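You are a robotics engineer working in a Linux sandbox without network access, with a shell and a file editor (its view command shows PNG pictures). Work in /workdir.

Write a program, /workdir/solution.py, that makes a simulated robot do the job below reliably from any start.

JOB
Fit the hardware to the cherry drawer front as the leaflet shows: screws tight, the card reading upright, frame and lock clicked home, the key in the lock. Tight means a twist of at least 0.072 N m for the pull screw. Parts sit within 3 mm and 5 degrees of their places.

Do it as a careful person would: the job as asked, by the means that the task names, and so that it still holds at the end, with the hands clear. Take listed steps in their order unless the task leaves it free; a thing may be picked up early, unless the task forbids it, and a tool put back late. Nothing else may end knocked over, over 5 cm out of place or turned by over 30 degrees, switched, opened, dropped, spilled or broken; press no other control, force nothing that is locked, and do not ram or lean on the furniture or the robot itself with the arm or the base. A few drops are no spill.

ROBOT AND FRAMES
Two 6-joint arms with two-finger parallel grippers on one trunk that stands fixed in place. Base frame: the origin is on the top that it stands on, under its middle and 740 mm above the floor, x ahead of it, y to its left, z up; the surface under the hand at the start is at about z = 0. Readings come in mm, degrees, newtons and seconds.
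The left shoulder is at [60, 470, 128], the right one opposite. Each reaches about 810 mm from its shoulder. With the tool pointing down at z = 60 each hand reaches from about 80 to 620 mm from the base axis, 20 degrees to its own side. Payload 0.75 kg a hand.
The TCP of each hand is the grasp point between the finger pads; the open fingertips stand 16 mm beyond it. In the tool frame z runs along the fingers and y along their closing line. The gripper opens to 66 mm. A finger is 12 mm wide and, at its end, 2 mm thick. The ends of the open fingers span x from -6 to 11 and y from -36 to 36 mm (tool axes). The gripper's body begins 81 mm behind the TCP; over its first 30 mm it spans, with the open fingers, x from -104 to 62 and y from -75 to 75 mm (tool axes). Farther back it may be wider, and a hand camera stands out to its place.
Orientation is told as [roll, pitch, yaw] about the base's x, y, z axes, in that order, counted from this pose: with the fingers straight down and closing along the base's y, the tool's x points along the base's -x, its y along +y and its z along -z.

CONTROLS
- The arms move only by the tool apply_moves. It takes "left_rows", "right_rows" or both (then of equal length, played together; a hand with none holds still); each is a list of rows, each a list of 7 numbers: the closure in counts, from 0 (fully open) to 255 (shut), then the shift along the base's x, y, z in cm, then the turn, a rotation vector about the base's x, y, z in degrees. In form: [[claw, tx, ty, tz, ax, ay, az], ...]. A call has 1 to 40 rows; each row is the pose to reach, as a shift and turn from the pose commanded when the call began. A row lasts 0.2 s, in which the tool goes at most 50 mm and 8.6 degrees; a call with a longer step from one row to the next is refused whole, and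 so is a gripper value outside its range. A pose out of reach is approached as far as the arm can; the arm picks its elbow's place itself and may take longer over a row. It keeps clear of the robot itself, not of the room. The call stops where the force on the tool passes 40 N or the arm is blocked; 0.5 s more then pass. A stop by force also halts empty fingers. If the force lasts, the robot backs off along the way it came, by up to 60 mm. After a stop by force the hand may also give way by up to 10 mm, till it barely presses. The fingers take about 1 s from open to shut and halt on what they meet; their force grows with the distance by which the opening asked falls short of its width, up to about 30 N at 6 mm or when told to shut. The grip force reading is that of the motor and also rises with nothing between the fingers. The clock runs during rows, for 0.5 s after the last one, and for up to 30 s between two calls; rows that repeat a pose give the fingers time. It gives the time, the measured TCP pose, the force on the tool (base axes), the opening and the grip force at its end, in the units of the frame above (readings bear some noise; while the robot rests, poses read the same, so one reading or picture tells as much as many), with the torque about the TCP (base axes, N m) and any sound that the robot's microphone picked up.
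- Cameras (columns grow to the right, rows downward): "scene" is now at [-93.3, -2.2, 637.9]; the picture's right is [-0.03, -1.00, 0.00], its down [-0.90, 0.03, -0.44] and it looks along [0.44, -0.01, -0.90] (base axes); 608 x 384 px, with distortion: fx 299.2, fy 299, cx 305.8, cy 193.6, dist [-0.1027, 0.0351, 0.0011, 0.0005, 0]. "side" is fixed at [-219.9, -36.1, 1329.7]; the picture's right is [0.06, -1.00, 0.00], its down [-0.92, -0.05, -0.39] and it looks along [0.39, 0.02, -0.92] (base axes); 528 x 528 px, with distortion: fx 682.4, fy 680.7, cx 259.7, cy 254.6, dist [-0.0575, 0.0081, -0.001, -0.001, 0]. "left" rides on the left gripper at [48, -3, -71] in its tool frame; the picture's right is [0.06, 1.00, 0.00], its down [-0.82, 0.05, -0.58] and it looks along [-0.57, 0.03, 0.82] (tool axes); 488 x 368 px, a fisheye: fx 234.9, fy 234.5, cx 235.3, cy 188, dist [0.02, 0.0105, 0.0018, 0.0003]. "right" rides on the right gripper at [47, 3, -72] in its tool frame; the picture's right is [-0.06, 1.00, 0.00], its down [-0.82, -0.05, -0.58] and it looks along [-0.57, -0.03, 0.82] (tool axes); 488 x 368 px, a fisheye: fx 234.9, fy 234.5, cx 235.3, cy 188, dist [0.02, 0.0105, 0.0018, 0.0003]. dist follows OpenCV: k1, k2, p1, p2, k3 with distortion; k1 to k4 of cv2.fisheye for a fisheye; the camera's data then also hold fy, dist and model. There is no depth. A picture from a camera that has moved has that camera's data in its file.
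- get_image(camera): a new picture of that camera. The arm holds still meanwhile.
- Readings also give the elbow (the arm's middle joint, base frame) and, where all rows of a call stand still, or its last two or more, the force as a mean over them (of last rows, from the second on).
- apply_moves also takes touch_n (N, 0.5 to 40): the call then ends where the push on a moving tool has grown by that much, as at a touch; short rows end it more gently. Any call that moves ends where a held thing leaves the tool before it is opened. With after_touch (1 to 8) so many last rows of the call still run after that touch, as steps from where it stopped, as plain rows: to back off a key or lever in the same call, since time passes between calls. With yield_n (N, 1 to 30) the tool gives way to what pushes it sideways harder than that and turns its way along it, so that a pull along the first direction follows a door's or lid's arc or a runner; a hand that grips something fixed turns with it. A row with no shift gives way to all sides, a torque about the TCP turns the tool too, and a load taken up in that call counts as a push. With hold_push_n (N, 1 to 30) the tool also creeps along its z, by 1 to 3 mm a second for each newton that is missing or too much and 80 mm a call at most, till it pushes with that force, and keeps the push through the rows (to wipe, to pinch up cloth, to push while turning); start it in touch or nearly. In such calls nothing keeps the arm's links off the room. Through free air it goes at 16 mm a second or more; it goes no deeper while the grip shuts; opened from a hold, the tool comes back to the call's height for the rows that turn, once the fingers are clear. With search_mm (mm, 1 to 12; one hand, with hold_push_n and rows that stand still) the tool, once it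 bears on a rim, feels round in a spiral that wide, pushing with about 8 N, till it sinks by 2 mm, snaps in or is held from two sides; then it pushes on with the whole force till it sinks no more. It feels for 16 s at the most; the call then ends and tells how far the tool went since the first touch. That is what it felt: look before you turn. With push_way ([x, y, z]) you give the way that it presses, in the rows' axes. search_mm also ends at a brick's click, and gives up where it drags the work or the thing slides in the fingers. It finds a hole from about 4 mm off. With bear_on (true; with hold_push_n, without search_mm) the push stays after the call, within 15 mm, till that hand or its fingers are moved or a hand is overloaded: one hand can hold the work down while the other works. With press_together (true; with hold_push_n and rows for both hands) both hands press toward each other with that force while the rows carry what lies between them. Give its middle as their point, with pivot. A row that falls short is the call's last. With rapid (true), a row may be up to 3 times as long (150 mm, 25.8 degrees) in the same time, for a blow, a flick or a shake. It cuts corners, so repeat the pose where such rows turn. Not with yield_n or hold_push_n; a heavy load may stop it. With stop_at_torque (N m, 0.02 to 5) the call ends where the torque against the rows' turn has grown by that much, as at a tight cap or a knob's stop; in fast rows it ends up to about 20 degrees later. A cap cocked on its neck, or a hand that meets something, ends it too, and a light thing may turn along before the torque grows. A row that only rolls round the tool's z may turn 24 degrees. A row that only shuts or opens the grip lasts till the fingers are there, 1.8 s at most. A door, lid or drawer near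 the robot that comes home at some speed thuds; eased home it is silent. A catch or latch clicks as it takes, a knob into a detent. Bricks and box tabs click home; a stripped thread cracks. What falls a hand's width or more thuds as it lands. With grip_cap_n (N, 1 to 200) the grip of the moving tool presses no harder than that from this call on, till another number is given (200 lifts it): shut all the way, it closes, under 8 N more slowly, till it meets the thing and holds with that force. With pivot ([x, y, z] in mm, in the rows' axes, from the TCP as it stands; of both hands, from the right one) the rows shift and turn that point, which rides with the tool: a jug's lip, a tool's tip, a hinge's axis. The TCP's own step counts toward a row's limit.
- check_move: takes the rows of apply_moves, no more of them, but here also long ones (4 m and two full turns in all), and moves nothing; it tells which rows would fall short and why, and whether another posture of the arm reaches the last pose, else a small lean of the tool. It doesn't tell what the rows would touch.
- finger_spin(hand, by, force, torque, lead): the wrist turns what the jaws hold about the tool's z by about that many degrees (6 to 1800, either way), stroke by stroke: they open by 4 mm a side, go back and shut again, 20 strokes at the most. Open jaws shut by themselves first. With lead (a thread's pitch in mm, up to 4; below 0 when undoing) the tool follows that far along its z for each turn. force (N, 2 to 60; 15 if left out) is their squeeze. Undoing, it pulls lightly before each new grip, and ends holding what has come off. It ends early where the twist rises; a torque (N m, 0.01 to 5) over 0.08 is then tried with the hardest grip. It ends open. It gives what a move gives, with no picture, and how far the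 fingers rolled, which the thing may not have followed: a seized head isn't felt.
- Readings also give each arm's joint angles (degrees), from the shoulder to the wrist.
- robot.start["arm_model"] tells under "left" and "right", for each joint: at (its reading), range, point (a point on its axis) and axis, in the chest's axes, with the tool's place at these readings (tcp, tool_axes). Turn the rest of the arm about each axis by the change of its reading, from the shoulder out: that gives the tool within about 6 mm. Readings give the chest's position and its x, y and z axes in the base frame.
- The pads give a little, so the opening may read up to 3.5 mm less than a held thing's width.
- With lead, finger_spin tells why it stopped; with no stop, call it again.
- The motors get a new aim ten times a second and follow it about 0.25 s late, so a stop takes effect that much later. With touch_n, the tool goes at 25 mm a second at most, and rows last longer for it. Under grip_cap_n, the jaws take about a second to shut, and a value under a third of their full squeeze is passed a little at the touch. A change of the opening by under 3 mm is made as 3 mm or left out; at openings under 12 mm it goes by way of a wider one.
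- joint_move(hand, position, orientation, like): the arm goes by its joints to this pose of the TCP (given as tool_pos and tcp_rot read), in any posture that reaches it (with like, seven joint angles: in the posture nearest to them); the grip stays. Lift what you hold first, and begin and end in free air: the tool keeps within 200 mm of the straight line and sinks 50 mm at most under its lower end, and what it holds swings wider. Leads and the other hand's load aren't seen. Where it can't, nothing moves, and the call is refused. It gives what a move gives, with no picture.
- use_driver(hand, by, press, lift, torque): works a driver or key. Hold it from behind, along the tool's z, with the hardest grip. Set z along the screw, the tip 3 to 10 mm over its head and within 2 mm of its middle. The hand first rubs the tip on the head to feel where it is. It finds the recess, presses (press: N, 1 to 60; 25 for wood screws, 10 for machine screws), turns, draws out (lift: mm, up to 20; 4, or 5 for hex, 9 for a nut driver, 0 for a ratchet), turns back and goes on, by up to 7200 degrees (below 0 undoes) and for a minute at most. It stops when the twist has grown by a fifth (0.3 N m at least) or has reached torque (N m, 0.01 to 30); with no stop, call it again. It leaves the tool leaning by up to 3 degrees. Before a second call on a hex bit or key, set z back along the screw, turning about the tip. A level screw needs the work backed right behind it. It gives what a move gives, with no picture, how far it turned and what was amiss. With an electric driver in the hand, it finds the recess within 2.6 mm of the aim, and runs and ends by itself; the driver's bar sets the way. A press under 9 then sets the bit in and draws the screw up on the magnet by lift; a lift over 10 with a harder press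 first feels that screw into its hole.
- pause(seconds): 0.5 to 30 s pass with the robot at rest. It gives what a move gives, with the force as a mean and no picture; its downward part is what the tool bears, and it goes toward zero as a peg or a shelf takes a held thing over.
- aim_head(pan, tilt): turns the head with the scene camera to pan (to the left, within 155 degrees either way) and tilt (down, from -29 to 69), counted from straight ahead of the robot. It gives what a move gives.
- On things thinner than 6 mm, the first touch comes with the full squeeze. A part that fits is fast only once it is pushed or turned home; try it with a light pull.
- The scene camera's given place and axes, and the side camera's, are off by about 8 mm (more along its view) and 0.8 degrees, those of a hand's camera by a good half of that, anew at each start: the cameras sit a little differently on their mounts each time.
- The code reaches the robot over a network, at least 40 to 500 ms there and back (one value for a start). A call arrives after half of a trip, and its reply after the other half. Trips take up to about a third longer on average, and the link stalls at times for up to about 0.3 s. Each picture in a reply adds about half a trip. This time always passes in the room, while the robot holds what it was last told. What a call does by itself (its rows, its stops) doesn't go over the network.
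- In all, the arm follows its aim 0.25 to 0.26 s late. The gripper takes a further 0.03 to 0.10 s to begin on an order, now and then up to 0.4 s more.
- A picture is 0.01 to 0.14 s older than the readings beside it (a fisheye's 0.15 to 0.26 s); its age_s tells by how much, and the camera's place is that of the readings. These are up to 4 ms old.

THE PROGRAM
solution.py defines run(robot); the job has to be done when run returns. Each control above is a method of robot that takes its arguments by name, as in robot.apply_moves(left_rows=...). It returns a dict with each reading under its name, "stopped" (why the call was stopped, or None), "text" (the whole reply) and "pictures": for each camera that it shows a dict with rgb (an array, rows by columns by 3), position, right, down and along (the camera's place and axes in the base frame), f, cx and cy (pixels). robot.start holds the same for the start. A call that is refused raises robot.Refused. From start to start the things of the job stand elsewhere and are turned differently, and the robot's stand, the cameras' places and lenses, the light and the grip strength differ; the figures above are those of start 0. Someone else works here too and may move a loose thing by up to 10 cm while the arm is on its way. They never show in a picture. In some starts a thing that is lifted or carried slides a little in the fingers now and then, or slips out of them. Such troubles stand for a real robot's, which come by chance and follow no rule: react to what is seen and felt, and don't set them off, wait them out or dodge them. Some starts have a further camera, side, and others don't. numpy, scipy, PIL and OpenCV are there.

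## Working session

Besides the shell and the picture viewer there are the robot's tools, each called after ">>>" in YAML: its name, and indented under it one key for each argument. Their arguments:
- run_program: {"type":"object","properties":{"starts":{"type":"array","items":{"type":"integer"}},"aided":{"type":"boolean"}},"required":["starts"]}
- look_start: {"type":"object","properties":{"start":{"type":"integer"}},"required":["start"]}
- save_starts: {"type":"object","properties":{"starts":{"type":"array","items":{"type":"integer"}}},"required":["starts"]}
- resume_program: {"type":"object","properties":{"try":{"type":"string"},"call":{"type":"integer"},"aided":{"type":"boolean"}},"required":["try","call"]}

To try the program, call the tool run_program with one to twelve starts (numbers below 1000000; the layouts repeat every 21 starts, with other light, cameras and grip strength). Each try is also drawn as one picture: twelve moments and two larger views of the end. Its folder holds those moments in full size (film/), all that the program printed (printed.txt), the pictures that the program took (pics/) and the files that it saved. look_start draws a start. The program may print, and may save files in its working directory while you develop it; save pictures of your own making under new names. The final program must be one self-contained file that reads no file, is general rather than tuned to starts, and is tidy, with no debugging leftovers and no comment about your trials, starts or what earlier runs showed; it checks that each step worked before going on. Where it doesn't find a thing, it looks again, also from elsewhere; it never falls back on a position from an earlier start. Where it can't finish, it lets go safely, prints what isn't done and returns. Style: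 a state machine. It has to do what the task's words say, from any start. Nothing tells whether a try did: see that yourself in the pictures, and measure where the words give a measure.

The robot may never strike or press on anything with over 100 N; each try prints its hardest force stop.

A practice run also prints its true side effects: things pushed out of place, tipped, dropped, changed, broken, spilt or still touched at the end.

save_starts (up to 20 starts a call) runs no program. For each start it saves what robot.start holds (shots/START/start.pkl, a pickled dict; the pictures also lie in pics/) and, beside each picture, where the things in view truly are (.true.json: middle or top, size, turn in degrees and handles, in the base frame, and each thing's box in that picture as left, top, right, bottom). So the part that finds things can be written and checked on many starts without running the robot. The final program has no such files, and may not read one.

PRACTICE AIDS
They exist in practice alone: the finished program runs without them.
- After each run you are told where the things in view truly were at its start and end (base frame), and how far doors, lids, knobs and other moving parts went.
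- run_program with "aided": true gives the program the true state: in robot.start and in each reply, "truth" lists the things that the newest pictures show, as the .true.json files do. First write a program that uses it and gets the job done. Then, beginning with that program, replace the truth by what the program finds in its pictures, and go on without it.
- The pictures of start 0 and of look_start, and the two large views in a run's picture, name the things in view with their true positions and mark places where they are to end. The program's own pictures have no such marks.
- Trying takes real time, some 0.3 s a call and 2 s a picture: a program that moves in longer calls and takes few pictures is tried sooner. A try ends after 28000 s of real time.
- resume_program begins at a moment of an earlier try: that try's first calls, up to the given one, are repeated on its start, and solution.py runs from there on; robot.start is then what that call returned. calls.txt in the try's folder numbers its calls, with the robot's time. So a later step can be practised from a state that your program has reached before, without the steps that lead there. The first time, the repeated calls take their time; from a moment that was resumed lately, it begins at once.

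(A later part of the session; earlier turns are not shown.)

```bash
cd /workdir && cat dev/lg.py | head -50; for s in 41 43 50; do echo "#### $s"; grep -n "=== " runs/063_start$s/log.txt | grep -i lock | head -12; done
```

```text
"""lg.py run [start=N] [part=name] [from=call] [to=call] [all=1|2] : compact log"""
import sys,glob,re
a=dict(x.split('=') for x in sys.argv[2:])
for d in sorted(glob.glob(f"/workdir/runs/{int(sys.argv[1]):03d}_start{a.get('start','*')}")):
  n=0; part=''; out=[]; print('#####',d[-12:])
  for l in open(d+'/log.txt'):
    m=re.match(r'(\d+) ',l)
    if m: n=int(m[1])
    if l.startswith('==='): part=l
    if not int(a.get('from',0))<=n<=int(a.get('to',1e9)) or not re.search(a.get('part',''),part): continue
    l=l.rstrip()
    if 'get_image' in l: continue
    if l.startswith('   fit'):
        w=l.split()
        if a.get('all')=='2': print(re.sub(r' +',' ',l))
        else: print(f' {w[0][3:]}:{w[3].lstrip("0")}',end='')
        continue
    if m and 'all' not in a and not re.search(r"g-?[\d.]+ +\S",l) and re.search('apply_moves|aim_head|pause',l): continue
    if l.startswith('> lean') and 'lean' not in a: continue
    if l.startswith('> held') and 'all' not in a and 'held' not in a: continue
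    if l.startswith('  ') and 'tb' not in a: continue
    l=re.sub(r'(\.\d)\d+',r'\1',l) if l[0]=='>' else l
    print(re.sub(r' +',' ',l.replace('apply_moves','mv').replace(', ',' ').replace('after call ','@'))[:int(a.get('w',260))])
#### 41
1346:=== take lock after call 457 t=775.7
1388:=== carry lock after call 474 t=801.2
1407:=== insert lock after call 478 t=807.9
1465:=== let_go lock after call 493 t=826.7
1469:=== check lock after call 496 t=832.4
1476:=== press lock after call 497 t=832.4
1490:=== check lock after call 505 t=846.0
1499:=== recover lock after call 506 t=846.0
1502:=== seek lock after call 508 t=849.7
1515:=== take lock after call 514 t=859.8
1528:=== recover lock after call 518 t=872.2
1531:=== seek lock after call 520 t=875.9
#### 43
1201:=== take lock after call 434 t=672.6
1243:=== carry lock after call 451 t=696.1
1262:=== insert lock after call 455 t=702.9
1333:=== let_go lock after call 476 t=728.0
1337:=== check lock after call 479 t=733.3
1346:=== recover lock after call 480 t=733.3
1349:=== seek lock after call 482 t=736.9
1362:=== take lock after call 488 t=745.5
1370:=== recover lock after call 490 t=754.3
1373:=== seek lock after call 492 t=757.6
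1378:=== take lock after call 494 t=760.3
1387:=== recover lock after call 497 t=771.3
#### 50
1559:=== take lock after call 546 t=1005.0
1604:=== carry lock after call 566 t=1036.2
1623:=== insert lock after call 570 t=1043.8
1671:=== let_go lock after call 582 t=1062.5
1675:=== check lock after call 585 t=1068.8
1682:=== press lock after call 586 t=1068.8
1696:=== check lock after call 594 t=1083.9
1705:=== recover lock after call 595 t=1083.9
1708:=== seek lock after call 597 t=1088.2
1721:=== take lock after call 603 t=1099.6
1726:=== recover lock after call 604 t=1107.3
1729:=== seek lock after call 606 t=1110.5
```

```bash
cd /workdir && sed -n 1465,1500p runs/063_start41/log.txt | cut -c1-260; echo; sed -n 1671,1706p runs/063_start50/log.txt | cut -c1-260; echo; sed -n 1262,1347p runs/063_start43/log.txt | grep -v get_image | cut -c1-240
```

```text
=== let_go lock after call 493 t=826.7
494 828.4 apply_moves [('grip_cap_n', 200)] l [369.9, 27.9, 36.8] [-0.7, -3.3, 11.0] F[-5.7, 7.9, 0.2] w32.4 g0.0  
495 830.9 apply_moves [] l [371.0, 26.6, 48.2] [-0.2, -3.2, 11.0] F[0.7, 0.2, 1.6] w32.4 g0.0  
496 832.4 apply_moves [] l [371.1, 25.9, 64.2] [-0.1, -3.1, 10.9] F[7.7, -10.0, 1.2] w32.4 g0.0  
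=== check lock after call 496 t=832.4
497 832.4 get_image [('camera', 'left')]   
   fit567 locate match 1.00 d [ 1.89 -0.62  0.09] [0.1  0.11 0.13] at [263.48 -25.57  -1.32] yaw 10.66 tilt [ 0.12 -0.08]
> lean [-0.55  2.59  0.03]
   fit568 best match 0.83 d [ 0.34 -0.1   0.22] [ 0.05 -0.02  0.65] at [371.07  27.02  20.33] yaw 11.31 tilt [-0.01 -0.05]
   fit569 best match 0.83 d [-0.16  0.09  0.21] [ 0.05 -0.03  0.83] at [371.08  27.02  20.32] yaw 11.03 tilt [-0.02 -0.06]
>    lies [ 0.34 -0.1   0.22  0.05 -0.02  0.65] 0.8260869565217391
=== press lock after call 497 t=832.4
498 834.2 apply_moves [] l [371.6, 26.9, 52.8] [-0.1, -2.5, 10.8] F[9.3, -15.0, 3.0] w8.7 g0.0  
499 834.2 get_image [('camera', 'left')]   
   fit570 locate match 1.00 d [ 1.33  0.46 -0.14] [-0.07 -0.03  0.01] at [263.37 -25.23  -1.62] yaw 10.66 tilt [-0.04  0.06]
> lean [-0.49  2.63  0.04]
   fit571 best match 0.91 d [ 0.37 -0.19  0.65] [-0.01 -0.03  0.25] at [370.83  27.43  20.64] yaw 10.92 tilt [-0.03  0.01]
   fit572 best match 0.91 d [-0.12  0.44  0.58] [-0.01 -0.03  0.08] at [370.87  27.43  20.57] yaw 11.38 tilt [-0.03  0.01]
>    lies [ 0.37 -0.19  0.65 -0.01 -0.03  0.25] 0.9142857142857143
500 836.8 apply_moves [] l [370.1, 27.9, 45.0] [-0.1, -2.5, 10.8] F[4.0, -5.1, 0.5] w8.7 g0.1  
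501 838.5 apply_moves [] l [370.1, 27.9, 45.0] [-0.2, -2.5, 10.8] F[4.6, -5.2, 2.0] w8.7 g0.1  
502 840.1 apply_moves [] l [370.3, 27.5, 45.0] [-0.3, -2.6, 10.8] F[0.4, -2.0, 0.2] w8.7 g0.2  
503 842.2 apply_moves [] l [370.7, 26.9, 42.5] [-0.5, -2.7, 10.7] F[4.4, -6.5, 14.4] w8.9 g0.6  ['heard: snap']
504 844.3 apply_moves [] l [370.9, 26.5, 47.4] [-0.4, -2.6, 10.8] F[-5.8, 8.5, -4.5] w8.7 g0.0  
505 846.0 apply_moves [] l [369.7, 26.7, 72.8] [-0.2, -2.2, 10.9] F[3.7, -5.2, -2.8] w8.7 g0.1  
=== check lock after call 505 t=846.0
506 846.0 get_image [('camera', 'left')]   
   fit573 locate match 0.86 d [ 0.   -0.14 -0.04] [-0.01 -0.01  0.04] at [257.46 -26.42  -1.64] yaw 10.70 tilt [-0.01  0.01]
> lean [-0.48  2.65  0.04]
   fit574 best match 0.30 d [-0.57 -0.27 -0.24] [ 0.   -0.01 -0.08] at [363.99  26.02  19.73] yaw 10.63 tilt [-0.01 -0.01]
   fit575 best match 0.85 d [-0.01 -0.09 -0.01] [ 0.02 -0.02 -0.48] at [370.83  27.34  19.96] yaw 10.44 tilt [-0.01 -0.03]
>    lies [ 6.4  -0.25 -0.01  0.02 -0.02 -0.27] 0.85
> truth [370.  27.  73.] [('drawer lock', [368.0, 31.0, 16.0], 9.0, 0), ('screw block', [168.0, -278.0, 15.0], -94.0, 0), ('tool block', [469.0, -277.0, 35.0], -60.0, 0)]
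> Trouble in check: the lock lies beside its place
=== recover lock after call 506 t=846.0
507 847.6 apply_moves [('grip_cap_n', 200)] l [369.9, 26.5, 73.0] [-0.3, -2.2, 10.9] F[8.0, -12.0, 0.6] w18.7 g0.0  

=== let_go lock after call 582 t=1062.5
583 1064.5 apply_moves [('grip_cap_n', 200)] l [387.8, 18.5, 36.6] [-2.2, -3.4, 3.8] F[-1.0, 1.4, 4.4] w32.2 g0.0  
584 1067.2 apply_moves [] l [388.0, 17.7, 48.5] [-1.8, -3.2, 3.8] F[2.2, -3.3, 2.4] w32.2 g0.1  
585 1068.8 apply_moves [] l [386.1, 17.5, 64.1] [-1.4, -2.8, 3.8] F[12.3, -15.7, 1.0] w32.2 g0.2  
=== check lock after call 585 t=1068.8
586 1068.8 get_image [('camera', 'left')]   
   fit616 locate match 1.00 d [ 0.1  -0.35 -0.03] [-0.02 -0.08  0.06] at [274.86 -19.65  -1.26] yaw 2.78 tilt [-0.08  0.01]
> lean [0.59 1.99 0.02]
   fit617 best match 0.80 d [ 0.45 -0.07  0.7 ] [-0.01 -0.    0.42] at [388.53  17.87  21.19] yaw 3.20 tilt [-0.  0.]
   fit618 best match 0.80 d [-0.05 -0.27  0.65] [-0.01 -0.01  0.43] at [388.55  17.87  21.14] yaw 3.16 tilt [-0.01  0.  ]
>    lies [ 0.45 -0.07  0.7  -0.01 -0.    0.42] 0.8043478260869565
=== press lock after call 586 t=1068.8
587 1071.1 apply_moves [] l [389.7, 19.7, 49.7] [0.0, -1.5, 2.9] F[0.9, -2.4, 0.4] w8.8 g0.0  
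588 1071.1 get_image [('camera', 'left')]   
   fit619 locate match 1.00 d [-0.92 -0.02 -0.51] [-0.18  0.08  0.05] at [275.34 -19.63  -1.62] yaw 2.84 tilt [0.07 0.18]
> lean [0.77 1.92 0.02]
   fit620 best match 0.94 d [ 0.1  -0.26  0.55] [ 0.03 -0.01 -0.05] at [388.8   17.93  20.26] yaw 2.79 tilt [-0.01 -0.03]
   fit621 best match 0.94 d [0.27 0.04 0.53] [ 0.03 -0.01 -0.06] at [388.8   17.93  20.24] yaw 3.14 tilt [-0.01 -0.03]
>    lies [ 0.1  -0.26  0.55  0.03 -0.01 -0.05] 0.9428571428571428
589 1073.3 apply_moves [] l [387.9, 18.3, 43.5] [-1.1, -2.1, 2.7] F[11.0, -14.6, 3.5] w8.8 g0.1  
590 1075.1 apply_moves [] l [388.9, 18.5, 44.8] [-1.2, -2.1, 2.7] F[-11.7, 15.1, -2.9] w8.8 g0.1  
591 1077.4 apply_moves [] l [389.4, 17.8, 43.1] [-1.2, -2.1, 2.7] F[-4.6, 5.8, 9.5] w8.8 g0.9  
592 1079.7 apply_moves [] l [389.0, 18.0, 42.3] [-1.3, -2.2, 2.8] F[5.1, -5.2, 17.3] w9.1 g1.7  ['heard: snap']
593 1082.0 apply_moves [] l [389.5, 16.6, 45.1] [-1.8, -2.2, 2.8] F[-4.0, 3.2, -8.2] w8.8 g0.0  
594 1083.9 apply_moves [] l [389.4, 17.4, 72.3] [-1.5, -2.1, 2.9] F[-10.8, 14.0, -6.1] w8.8 g0.1  
=== check lock after call 594 t=1083.9
595 1083.9 get_image [('camera', 'left')]   
   fit622 locate match 0.73 d [-0.   -0.11  0.11] [-0.06 -0.06  0.05] at [284.4  -19.13  -1.78] yaw 2.88 tilt [-0.06  0.05]
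> lean [0.83 1.98 0.02]
   fit623 best match 0.00 d [ 0. -0.  0.] [ 0. -0. -0.] at [397.56  18.69  19.91] yaw 2.88 tilt [-0.  0.]
   fit624 best match 0.71 d [ 0.42 -0.08  0.17] [ 0.02  0.01 -0.22] at [388.22  17.82  20.08] yaw 2.57 tilt [ 0.01 -0.02]
>    lies [-9.37 -0.4   0.17  0.02  0.01 -0.32] 0.7142857142857143
> truth [389.  17.  72.] [('drawer lock', [387.0, 23.0, 16.0], 1.0, 0), ('screw block', [160.0, -301.0, 15.0], -92.0, 0), ('tool block', [453.0, -319.0, 35.0], -84.0, 0)]
> Trouble in check: the lock lies beside its place
=== recover lock after call 595 t=1083.9
596 1085.9 apply_moves [('grip_cap_n', 200)] l [390.5, 17.7, 72.8] [-1.4, -2.3, 2.9] F[2.8, -2.8, -1.0] w18.5 g0.0  

=== insert lock after call 455 t=702.9
456 704.7 apply_moves [] l [377.3, 25.3, 54.6] [0.1, 1.4, -4.9] F[1.8, -1.8, 1.3] w22.6 g20.4  
457 706.3 apply_moves [] l [379.0, 26.6, 54.5] [0.0, 1.4, -4.9] F[1.8, -3.6, -1.0] w22.6 g20.3  
458 708.1 apply_moves [] l [377.8, 26.5, 54.6] [0.2, 1.5, -4.9] F[-1.6, 2.4, -3.2] w22.6 g19.7  
   fit438 feel match 0.76 d [0.1  0.   0.04] [-0.04  0.15 -1.4 ] at [378.55  26.45  41.28] yaw -6.12 tilt [-0.11  0.02]
   fit439 feel match 0.79 d [ 0.16 -0.    3.92] [-0.03  0.08 -1.41] at [378.61  26.44  41.15] yaw -6.13 tilt [-0.18  0.02]
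   fit440 feel match 0.26 d [0.05 0.63 2.19] [ 0.03  0.04 -0.45] at [378.58  27.07  35.42] yaw -5.17 tilt [-0.23 -0.03]
> held [ 0.16 -0.   -0.92] [-0.03  0.08 -1.41] 0.7894736842105263
   fit441 locate match 0.93 d [ 0.14 -0.02 -0.12] [-0.01  0.06  0.06] at [260.38   7.39  -0.5 ] yaw -6.50 tilt [0.06 0.  ]
> lean [-0.01 -1.71  0.03]
>    off [ 0.28  0.29 20.18  0.01 -0.24  0.37]
460 709.8 apply_moves [] l [377.1, 26.0, 54.7] [0.1, 1.4, -4.9] F[9.6, -12.4, 1.5] w22.6 g20.2  
461 711.4 apply_moves [] l [377.6, 26.3, 54.9] [0.1, 1.4, -4.9] F[4.9, -7.4, -0.4] w22.6 g20.6  
   fit442 feel match 0.76 d [0.13 0.02 0.12] [-0.05  0.13 -1.54] at [378.41  26.23  41.58] yaw -6.26 tilt [-0.28  0.14]
   fit443 feel match 0.79 d [0.2  0.01 4.  ] [-0.04  0.08 -1.5 ] at [378.48  26.22  41.45] yaw -6.22 tilt [-0.33  0.13]
   fit444 feel match 0.29 d [0.04 0.65 1.85] [ 0.05  0.03 -0.3 ] at [378.42  26.86  35.31] yaw -5.01 tilt [-0.39  0.05]
> held [ 0.2   0.01 -0.92] [-0.04  0.08 -1.5 ] 0.7894736842105263
   fit445 locate match 0.93 d [-0.25  0.12  0.06] [-0.07 -0.05 -0.06] at [260.2    7.54  -0.56] yaw -6.56 tilt [-0.04  0.07]
> lean [ 0.06 -1.67  0.03]
>    off [ 0.41  0.03 20.34 -0.03 -0.29  0.34]
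463 713.1 apply_moves [] l [377.2, 25.9, 55.0] [0.0, 1.4, -4.9] F[-2.1, 3.8, -1.4] w22.6 g20.1  
464 714.7 apply_moves [] l [377.2, 25.9, 55.1] [0.0, 1.4, -4.9] F[3.2, -4.7, -0.2] w22.6 g20.2  
465 716.3 apply_moves [] l [377.1, 26.3, 55.9] [0.2, 1.5, -4.9] F[-6.6, 7.7, -3.1] w22.6 g19.8  
   fit446 feel match 0.84 d [0.12 0.06 0.23] [-0.07  0.08 -1.55] at [377.88  26.32  42.68] yaw -6.27 tilt [-0.2  -0.02]
   fit447 feel match 0.82 d [0.2  0.07 4.1 ] [-0.07  0.02 -1.54] at [377.95  26.33  42.55] yaw -6.25 tilt [-0.25 -0.01]
   fit448 feel match 0.33 d [0.01 0.61 2.23] [ 0.01  0.04 -0.42] at [377.84  26.88  36.68] yaw -5.14 tilt [-0.24 -0.1 ]
> held [ 0.12  0.06 -0.69] [-0.07  0.08 -1.55] 0.8421052631578947
   fit449 locate match 0.93 d [-1.29 -0.17 -0.06] [ 0.01 -0.02  0.05] at [260.35   7.41  -0.56] yaw -6.51 tilt [-0.02 -0.  ]
> lean [ 0.06 -1.65  0.03]
>    off [-0.36  0.12 21.59  0.03 -0.17  0.25]
467 718.2 apply_moves [] l [377.3, 26.0, 56.0] [0.1, 1.4, -4.9] F[1.2, -4.0, 0.2] w22.6 g20.1  
468 720.0 apply_moves [] l [377.0, 26.5, 53.7] [0.1, 1.5, -4.9] F[-9.5, 13.4, -4.4] w22.6 g20.3  
469 721.6 apply_moves [] l [377.2, 26.3, 53.7] [0.1, 1.4, -4.9] F[-0.4, -0.5, -1.5] w22.6 g20.0  
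   fit450 feel match 0.79 d [ 0.1   0.05 -0.01] [-0.05  0.14 -1.47] at [377.97  26.29  40.48] yaw -6.19 tilt [-0.2   0.07]
   fit451 feel match 0.79 d [0.17 0.04 3.87] [-0.04  0.09 -1.48] at [378.04  26.27  40.36] yaw -6.20 tilt [-0.26  0.07]
   fit452 feel match 0.27 d [0.01 0.61 2.42] [ 0.01 -0.01 -0.55] at [377.96  26.85  34.9 ] yaw -5.26 tilt [-0.36  0.03]
> held [ 0.1   0.05 -0.7 ] [-0.05  0.14 -1.47] 0.7894736842105263
   fit453 locate match 0.96 d [ 0.04 -0.04 -0.23] [-0.02 -0.08  0.04] at [260.36   7.37  -0.74] yaw -6.47 tilt [-0.07  0.03]
> lean [ 0.09 -1.57  0.03]
>    off [-0.22  0.05 19.48 -0.02 -0.13  0.28]
471 723.7 apply_moves [] l [377.2, 26.6, 50.0] [0.0, 1.3, -4.9] F[-1.3, 1.0, -1.3] w22.6 g20.1  
   fit454 feel match 0.84 d [0.1  0.06 0.01] [-0.05  0.14 -1.48] at [377.97  26.58  36.78] yaw -6.20 tilt [-0.22  0.15]
   fit455 feel match 0.84 d [0.17 0.07 3.87] [-0.06  0.1  -1.49] at [378.05  26.58  36.65] yaw -6.21 tilt [-0.26  0.16]
   fit456 feel match 0.24 d [0.05 0.64 1.83] [ 0.03  0.03 -0.36] at [378.01  27.15  30.6 ] yaw -5.08 tilt [-0.34  0.08]
> held [ 0.1   0.06 -0.69] [-0.05  0.14 -1.48] 0.8421052631578947
   fit457 locate match 0.94 d [0.09 0.21 0.09] [ 0.07  0.04 -0.05] at [260.4    7.6   -0.51] yaw -6.52 tilt [ 0.03 -0.08]
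> lean [ 0.01 -1.6   0.03]
>    off [-0.37  0.27 15.73 -0.2  -0.27  0.32]
473 725.9 apply_moves [] l [377.2, 26.6, 47.3] [-0.3, 1.1, -4.8] F[5.2, -7.9, 3.8] w22.6 g19.8  
   fit458 feel match 0.82 d [0.28 0.   0.11] [ 0.13  0.43 -1.53] at [378.2   26.42  34.2 ] yaw -6.15 tilt [-0.16  0.33]
   fit459 feel match 0.82 d [0.36 0.01 3.99] [ 0.12  0.39 -1.55] at [378.27  26.42  34.08] yaw -6.17 tilt [-0.19  0.34]
   fit460 feel match 0.36 d [0.01 0.5  2.97] [ 0.03 -0.03 -0.51] at [378.02  26.89  29.06] yaw -5.13 tilt [-0.6   0.47]
> held [ 0.28  0.   -0.58] [ 0.13  0.43 -1.53] 0.8157894736842105
   fit461 locate match 0.98 d [-0.06 -0.14  0.14] [0.07 0.04 0.11] at [260.36   7.39  -0.4 ] yaw -6.42 tilt [ 0.03 -0.08]
> lean [-0.07 -1.64  0.03]
>    off [-0.04  0.12 13.04 -0.39 -0.23  0.27]
475 728.0 apply_moves [] l [378.0, 26.0, 46.1] [-0.7, 0.7, -4.8] F[11.5, -13.5, 9.3] w22.7 g20.2  
   fit462 feel match 0.58 d [0.17 0.02 0.87] [ 0.11  0.3  -1.19] at [378.96  25.74  33.87] yaw -5.82 tilt [-0.68  0.87]
   fit463 feel match 0.29 d [-0.14  0.09  2.81] [-0.04 -0.2  -0.97] at [378.7   25.8   31.81] yaw -5.61 tilt [-1.16  1.07]
   fit464 feel match 0.17 d [-0.15  0.72 -1.94] [-0.01 -0.07  0.03] at [378.88  26.28  23.05] yaw -4.60 tilt [-1.03  1.02]
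> held [0.17 0.02 0.29] [ 0.11  0.3  -1.19] 0.5789473684210527
   fit465 locate match 0.96 d [ 0.01  0.14 -0.06] [ 0.    0.02 -0.02] at [260.41   7.46  -0.5 ] yaw -6.44 tilt [ 0.02 -0.  ]
> lean [-0.07 -1.65  0.03]
>    off [ 0.75 -0.55 12.81 -0.8  -0.79  0.62]
=== let_go lock after call 476 t=728.0
477 729.5 apply_moves [('grip_cap_n', 200)] l [378.0, 26.0, 45.9] [-0.7, 0.7, -4.8] F[-0.1, 0.8, 2.8] w32.7 g0.1  
478 732.0 apply_moves [] l [378.1, 25.5, 56.4] [-0.2, 1.1, -4.9] F[6.4, -8.8, 3.5] w32.7 g0.0  
479 733.3 apply_moves [] l [378.2, 24.7, 72.9] [-0.1, 1.4, -4.9] F[12.6, -16.8, 2.9] w32.7 g0.0  
=== check lock after call 479 t=733.3
   fit466 locate match 1.00 d [-1.42 -0.16 -0.12] [-0.14  0.07 -0.13] at [260.49   7.29  -0.66] yaw -6.57 tilt [0.09 0.13]
> lean [ 0.06 -1.74  0.03]
   fit467 best match 0.17 d [ 0.33 -0.07  1.67] [ 0.01 -0.01 -0.04] at [378.82  25.99  22.39] yaw -6.60 tilt [-0.01 -0.01]
   fit468 best match 0.65 d [0.25 0.3  0.32] [ 0.02  0.04 -0.67] at [386.01  23.32  21.04] yaw -6.48 tilt [ 0.04 -0.03]
>    lies [ 7.77 -1.91  0.32  0.02  0.04  0.08] 0.6521739130434783
> truth [378.  25.  73.] [('drawer lock', [373.0, 20.0, 26.0], -7.0, 12), ('tool block', [379.0, -351.0, 35.0], -89.0, 0), ('screw block', [212.0, -256.0, 15.0], -102.0, 0)]
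> Trouble in check: the lock lies beside its place
=== recover lock after call 480 t=733.3
481 734.7 apply_moves [('grip_cap_n', 200)] l [377.6, 24.7, 71.8] [-0.2, 1.6, -4.9] F[6.2, -9.5, -1.1] w42.7 g0.1  
```

```bash
cd /workdir && cat src/25_edges.py && python3 dev/show.py 63.41 573 63.50:622 sc=1.5 cols=2
```

```text
# An edge model is a table of points on outlines that run anticlockwise as seen from above:
# point (3), tangent (3), the side from which the edge is clean (INSIDE: the camera stands over its
# inner side), and the channels' weights for inside less outside (4, all 0 for any step).
ANY, DARK, BRIGHT = (0, 0, 0, 0), (-.33, -.33, -.33, 0), (.33, .33, .33, 0)
BRASS, NOT_BRASS, STEEL, BLUE = (0, 0, 0, 1), (0, 0, 0, -1), (-.5, 0, .5, 0), (0, 0, 1, 0)
WARM, RED, PALE = (.5, 0, -.5, 0), (.5, -.5, -.3, 0), (-.2, .5, .5, 0)
BOTH, INSIDE, OUTSIDE = 0, 1, -1


def edges(points, tangents, colour, side):
    return np.c_[points, tangents, np.tile([side, *colour], (len(points), 1))]


def line(a, b, count, colour, side=BOTH):
    a, b = np.array(a, float), np.array(b, float)
    f = (np.arange(count)[:, None] + .5) / count
    return edges(a + (b - a) * (.03 + .94 * f), np.tile((b - a) / norm(b - a), (count, 1)), colour, side)


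def rectangle(x, y, z, w, h, counts, colour, side=BOTH):
    corners = [(x + a * w / 2, y + b * h / 2, z) for a, b in ((-1, -1), (1, -1), (1, 1), (-1, 1))]
    return np.vstack([line(corners[i], corners[(i + 1) % 4], counts[i % 2], colour, side) for i in range(4)])


def circle(x, y, z, r, count, colour, side=BOTH, span=(0, 360)):
    a = np.radians(span[0] + (span[1] - span[0]) * (np.arange(count) + .5) / count)
    return edges(np.c_[x + r * np.cos(a), y + r * np.sin(a), np.full(count, z)],
                 np.c_[-np.sin(a), np.cos(a), np.zeros(count)], colour, side)


def moved(T, model):
    return np.c_[apply(T, model[:, :3]), model[:, 3:6] @ T[:3, :3].T, model[:, 6:]]


def box(xs, ys, zs):
    return np.array([(x, y, z) for x in xs for y in ys for z in zs], float)


def project(view, T, model):
    """The part of a model that is clean from this view, its pixels and their outward normals."""
    toward = (inv(T) @ view.T)[:2, 3] - model[:, :2]
    inward = toward[:, 1] * model[:, 3] - toward[:, 0] * model[:, 4]
    model = model[inward * model[:, 6] >= 0]
    uv = view.pixels(T, model[:, :3])
    along = view.pixels(T, model[:, :3] + .1 * model[:, 3:6]) - uv
    along /= norm(along, axis=1)[:, None] + 1e-9
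    return model, uv, np.c_[-along[:, 1], along[:, 0]]


def contrast(steps, model):
    """Strength of colour steps (..., point, 4) as each point's weights count it.
    Yellowness would draw an edge toward its darker side, so it only tells which steps count."""
    weights, yellow = model[:, 7:10], model[:, 10]
    plain = np.where(weights.any(1), (steps[..., :3] * weights).sum(-1), norm(steps[..., :3], axis=-1) / 1.7)
    return plain * np.where(yellow, np.clip(steps[..., 3] * yellow / 4, 0, 1), 1)


def find_edges(view, T, model, reach):
    """Look across each model edge for the picture's edge: points, pixels found, normals, found or not."""
    model, uv, normals = project(view, T, model)
    seen = view.sees(uv)
    model, uv, normals = model[seen], uv[seen], normals[seen]
    if not len(model):
        return model[:, :3], uv, normals, np.zeros(0, bool)
    offsets = np.arange(-reach - 1.5, reach + 1.51, .5)
    across = uv + normals * offsets[:, None, None]
    profile = sum(view.sample(across + k * normals[:, ::-1] * (1, -1)) for k in (-1, 0, 1)) / 3
    strength = contrast(profile[:-2] - profile[2:], model)
    middle = strength[1:-1]
    peaks = np.where((middle >= strength[:-2]) & (middle > strength[2:]), middle, 0)
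    peaks = peaks * np.exp(-.5 * (offsets[2:-2, None] / reach) ** 2)
    i, k = peaks.argmax(0), np.arange(len(model))
    a, b, c = strength[i, k], strength[i + 1, k], strength[i + 2, k]
    found = uv + normals * (offsets[i + 2] + .25 * (a - c) / np.minimum(a - 2 * b + c, -1e-6))[:, None]
    return model[:, :3], found, normals, (peaks.max(0) > 4) & view.sees(found)


def fit(pairs, T, spread, reaches=(5, 3, 2, 1.5), pivot=(0, 0, 0)):
    """Fit the pose T to (view, model) pairs; spread is how far it may be off in x, y, z and in their turns about
    a pivot. Returns the pose and the share of the model's visible points that lie on the picture's edges."""
    x, prior = np.zeros(6), np.diag(1 / np.square(np.array(spread, float)))

    def posed(x):
        return T @ shift(*x[:3]) @ turned(rotation(x[3:]), pivot)

    for reach in reaches:
        found = [(view, *find_edges(view, posed(x), model, reach)) for view, model in pairs]
        good = np.concatenate([f[4] for f in found])
        if good.sum() < 6:
            return T, 0.

        def misses(x):
            return np.concatenate([((v.pixels(posed(x), P) - uv) * n).sum(1) for v, P, uv, n, _ in found])[good]

        for _ in range(4):
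            miss = misses(x)
            J = np.stack([(misses(x + step) - miss) / .02 for step in np.eye(6) * .02], 1)
            weights = 1 / (1 + (miss / max(reach / 4, .4)) ** 2) / max(reach / 3, .6) ** 2
            x = x - np.linalg.solve(J.T * weights @ J + prior, J.T * weights @ miss + prior @ x)
    return posed(x), float((abs(misses(x)) < .9).sum() / len(good))


def best(fits):
    """The one of these (pose, match) pairs that matches best."""
    return max(fits, key=lambda found: found[1])


def spaced(limit, step):
    count = int(round(limit / step))
    return np.arange(-count, count + 1) * float(step)


def search(pairs, T, xs, ys, zs=(0,), yaws=(0,), blur=2.5):
    """Try all these shifts and turns of T, and return the one whose edges match best."""
    shifts, found = box(xs, ys, zs), []
    smooth = [cv2.GaussianBlur(view.image, (0, 0), blur) for view, _ in pairs]
    for yaw in yaws:
        start, score = T @ planar(0, 0, yaw), 0
        for (view, model), image in zip(pairs, smooth):
            model, _, normals = project(view, start, model)
            uv = view.pixels(start, model[:, :3] + shifts[:, None])
            inner, outer = (view.sample(uv + s * blur * normals, image, cv2.INTER_LINEAR) for s in (-1, 1))
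            score = score + (np.tanh(contrast(inner - outer, model) / 25) * view.sees(uv)).sum(1)
        found.append((start @ shift(*shifts[score.argmax()]), score.max()))
    return best(found)[0]


LYING = (4, 4, 5, 6, 4, 4)      # how far off the pose of a dropped part may be


def hunt(view, model, T, yaws):
    """Look for a part that lies within 10 cm of T, on the mat or on something, level or tilted.
    Returns its pose and the share of its edges that were found."""
    fits = []
    for offset in box(spaced(66, 66), spaced(66, 66), (0, 8, 17)):
        start = search([(view, model[::2])], shift(*offset) @ T, spaced(33, 3), spaced(33, 3), yaws=yaws, blur=2)
        for roll in (0, -16, 16):
            found, match = fit([(view, model)], start @ pose(rotation((roll, 0, 0))), LYING, (7, 5, 3, 2, 1.5))
            fits.append((found, match * view.sees(project(view, found, model)[1]).mean()))
    T, match = best(fits)
    for _ in range(4):
        T, _ = fit([(view, model)], T, LYING)
    return T, match
```

View /tmp/m.png

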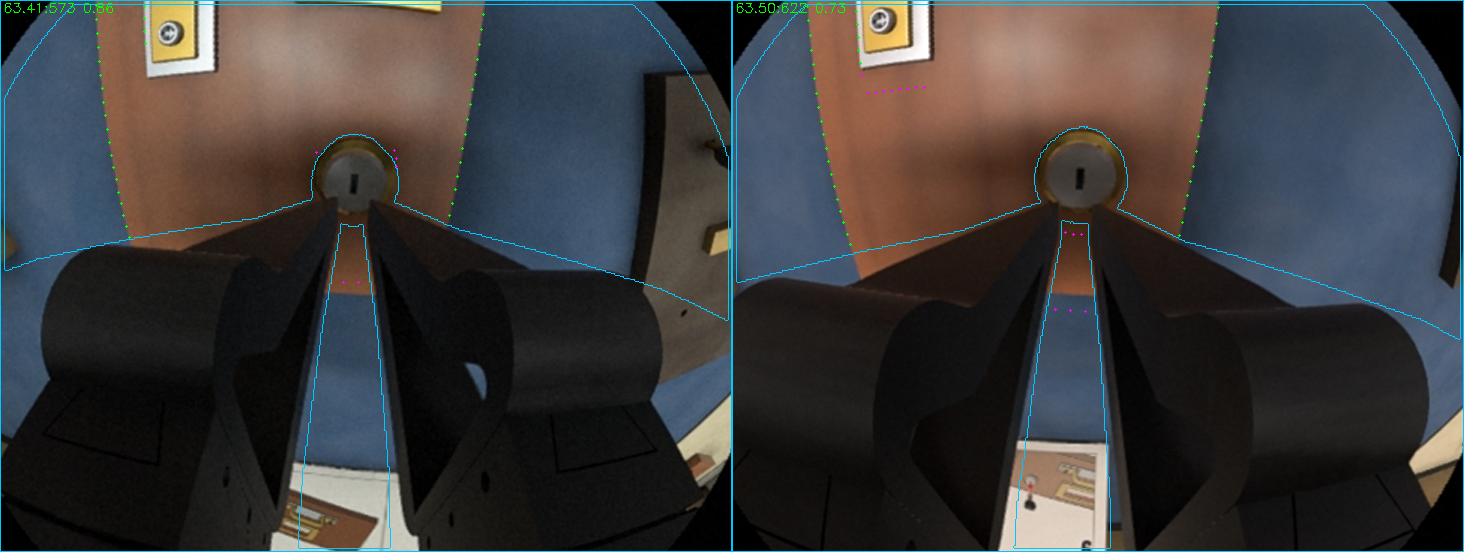

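```bash
cd /workdir && cut -c1-330 runs/063_start39/log.txt | head -24; cat dev/wrap.py | head -70; ls runs/063_start39 runs/063_start39/film
```

```text
=== prepare None after call 0 t=0.0
1 5.8 apply_moves [] r [340.5, -39.8, 248.3] [0.2, 0.0, 0.2] F[3.0, 5.0, -0.1] w66.0 g0.0 stopped in row 23 (right hand): the arm was blocked; the commanded pose is now the measured one ['stops so far: 1', 'stopped in row 23 (right hand): the arm was blocked; the commanded pose is now the measured one']
> truth [340. -40. 248.] [('cherry drawer front', [308.0, -65.0, 10.0], -88.0, 0)]
> Trouble in prepare: the right arm was stopped: stopped in row 23 (right hand): the arm was blocked
=== recover None after call 1 t=5.8
=== prepare None after call 1 t=5.8
2 6.7 apply_moves [] r [340.5, -39.9, 252.3] [1.0, -0.6, 0.2] F[-3.9, -7.5, -4.3] w66.0 g0.0  ['right hand out of reach, approached as far as the arm can: row 1 (row 1: joint 3, 5 at its end (1 is at the shoulder); short by 7.0 mm and 0.0 degrees)', 'stops so far: 1']
> truth [340. -40. 252.] [('cherry drawer front', [308.0, -65.0, 10.0], -88.0, 0)]
> Trouble in prepare: the right arm was stopped: out of reach
=== recover None after call 2 t=6.7
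=== prepare None after call 2 t=6.7
3 8.0 apply_moves [] r [340.7, -39.6, 251.9] [0.9, -0.6, 0.5] F[5.7, 9.2, 10.3] w66.0 g0.0  ['right hand out of reach, approached as far as the arm can: row 3 (row 3: joint 3, 5 at its end (1 is at the shoulder); short by 11.0 mm and 0.0 degrees)', 'stops so far: 1']
> truth [341. -40. 252.] [('cherry drawer front', [308.0, -65.0, 10.0], -88.0, 0)]
> Trouble in prepare: the right arm was stopped: out of reach
=== recover None after call 3 t=8.0
=== prepare None after call 3 t=8.0
4 9.3 apply_moves [] r [341.0, -39.4, 249.1] [0.6, -0.3, 0.2] F[-6.5, -11.1, -8.4] w66.0 g0.0  ['right hand out of reach, approached as far as the arm can: row 3 (row 3: joint 3, 5 at its end (1 is at the shoulder); short by 10.0 mm and 0.0 degrees)', 'stops so far: 1']
> truth [341. -39. 249.] [('cherry drawer front', [308.0, -65.0, 10.0], -88.0, 0)]
> Trouble in prepare: the right arm was stopped: out of reach
=== recover None after call 4 t=9.3
=== prepare None after call 4 t=9.3
5 10.7 apply_moves [] r [342.9, -40.1, 249.3] [0.8, -0.4, -0.1] F[9.0, 15.1, 14.5] w66.0 g0.1  ['right hand out of reach, approached as far as the arm can: row 3 (row 3: joint 3, 5 at its end (1 is at the shoulder); short by 11.0 mm and 0.0 degrees)', 'stops so far: 1']
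> truth [343. -40. 249.] [('cherry drawer front', [308.0, -65.0, 10.0], -88.0, 0)]
> Trouble in prepare: the right arm was stopped: out of reach


# ================= dev wrapper (never in the final program)
import pickle,glob,os,traceback,time
np.set_printoptions(precision=2,suppress=True,linewidth=160)
class Spy:
    def __init__(s,r): s.r=r; s.start=r.start; s.Refused=r.Refused; s.n=0; s.t=r.start.get('time_s',0); s.truth={}; s.log=open('log.txt','w'); s.rep=open('replies.pkl','wb'); s.last=[]
    def __getattr__(s,k):
        f=getattr(s.r,k)
        def g(**kw):
            o=f(**kw); s.n+=1; s.t=o.get('time_s',s.t)
            s.last=o.get('truth') or []
            pickle.dump((s.n,k,kw,{a:b for a,b in o.items() if a not in('pictures','text')}),s.rep); s.rep.flush()
            for t in o.get('truth') or []:
                if isinstance(t,dict): s.truth[t['name']]=t
            extra=[l for l in o.get('text','').split('\n') if not l.startswith(('time_s','left_','right_','chest','head pan','left joints','right joints','taken','truth'))]
            hs=[h for h in('left','right') if h+'_rows' in kw or kw.get('hand')==h]
            s.log.write(f"{s.n} {s.t} {k} {[(a,b) for a,b in kw.items() if 'rows' not in a]} "+' '.join(f"{h[0]} {o.get(h+'_tool_pos')} {o.get(h+'_tcp_rot')} F{o.get(h+'_contact_force')} w{o.get(h+'_grip_width')} g{o.get(h+'_grasp_force')}" for h in hs)+f" {o.get('stopped') or ''} {extra if extra else ''}\n"); s.log.flush()
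            return o
        return g
SPY=None; NF=[0]
_print=print
def print(*a):
    t=' '.join(str(x) for x in a); SPY.log.write('> '+t+'\n'); SPY.log.flush()
    if t[:1].isupper(): _print(f'{SPY.n}',t[:100])
def note(*a): print(*a)
_fit=fit
def fit(pairs,T,spread,*a,**k):
    T2,m=_fit(pairs,T,spread,*a,**k); f=sys._getframe(1); who=(f.f_back if f.f_code.co_name=='<genexpr>' else f).f_code.co_name
    if who=='hunt' and hasattr(pairs[0][0],'_n'): return T2,m
    NF[0]+=1; v,M=pairs[-1]
    SPY.log.write(f"   fit{NF[0]} {who} match {m:.2f} d {(inv(T)@T2)[:3,3]} {rotvec((inv(T)@T2)[:3,:3])} at {T2[:3,3]} yaw {heading(T2):.2f} tilt {np.degrees(T2[:2,2])}\n")
    for v,M in pairs:
        if not hasattr(v,'_n'): v._n=NF[0]*10+[id(p[0]) for p in pairs].index(id(v)); cv2.imwrite(f'view{v._n}.png',v.image[...,:3].astype(np.uint8))
    pickle.dump((who,[(dict(v.__dict__,image=v._n,hidden=cv2.imencode('.png',v.hidden)[1]),M.astype(np.float32)) for v,M in pairs],T,spread,T2,m),open(f'fit{NF[0]:03d}.pkl','wb'))
    return T2,m
import sys
def _state(j):
    return {k:({a:b for a,b in v.__dict__.items() if a!='robot'} if isinstance(v,Arm) else v) for k,v in j.__dict__.items() if k not in('robot','troubles')}
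_step=Job.step
def _st(j,state):
    SPY.log.write(f'=== {state} {getattr(j,"name",None)} after call {SPY.n} t={SPY.t}\n'); pickle.dump((state,SPY.t,SPY.n,_state(j)),open(f'state_{SPY.n:04d}.pkl','wb'))
    if state in STOP or f'{state}:{getattr(j,"name",0)}' in STOP: return 'end'
    try: return _step(j,state)
    except Trouble as e:
        nm=(j.name or 'front').split()[-1].replace('tightening','screwdriver')
        note('truth',j.arm.T[:3,3].round(),[(t['name'],t['centre'],t.get('yaw'),t.get('tilt')) for t in SPY.truth.values() if 'yaw' in t and t['name'].endswith(nm)])
        raise
Job.step=_st
def run(robot):
    try: _run(robot)
    except Exception as e: SPY.log.write('EXC '+traceback.format_exc()); _print('EXC',repr(e)[:200]); SPY.log.close()
def _run(robot):
    global SPY
    SPY=Spy(robot); t=robot.start.get('time_s',0); t0=time.time()
    if RESUME and t>0:
        state,_,n,d=pickle.loads(RESUME); SPY.n=n
        j=Job.__new__(Job); j.robot=SPY
        for k,v in d.items():
            if k in('left','right'):
                a=Arm.__new__(Arm); a.point=np.zeros(3); a.load=0.; a.leans={}; a.__dict__.update(v); a.robot=SPY; v=a
            setattr(j,k,v)
        j.__dict__.setdefault('loose',None); j.__dict__.setdefault('touches',0); j.__dict__.setdefault('troubles',[])
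        if (FIRST or state) in('take','choose','fetch_driver','check','press','tuck','seek'): j.held=None
        for a in(j.left,j.right): a.read(SPY.pause(seconds=.5))
        if j.loose is None and (FIRST or state) in('check','press','tuck'): j.loose=j.target()
        exec(PATCH)
        j.run(FIRST or state)
    else:
        j=Job(SPY); exec(PATCH); j.run()
runs/063_start39:
calls.txt
film
film.png
log.txt
pics
printed.txt
replies.pkl
solution.py
state_0000.pkl
state_0001.pkl
state_0002.pkl
state_0003.pkl
state_0004.pkl
state_0005.pkl
state_0006.pkl
state_0007.pkl
state_0008.pkl
state_0009.pkl

runs/063_start39/film:
00_0s.png
01_0s.png
02_6s.png
03_6s.png
04_6s.png
05_6s.png
06_12s.png
07_12s.png
08_12s.png
09_12s.png
10_17s.png
11_17s.png
```

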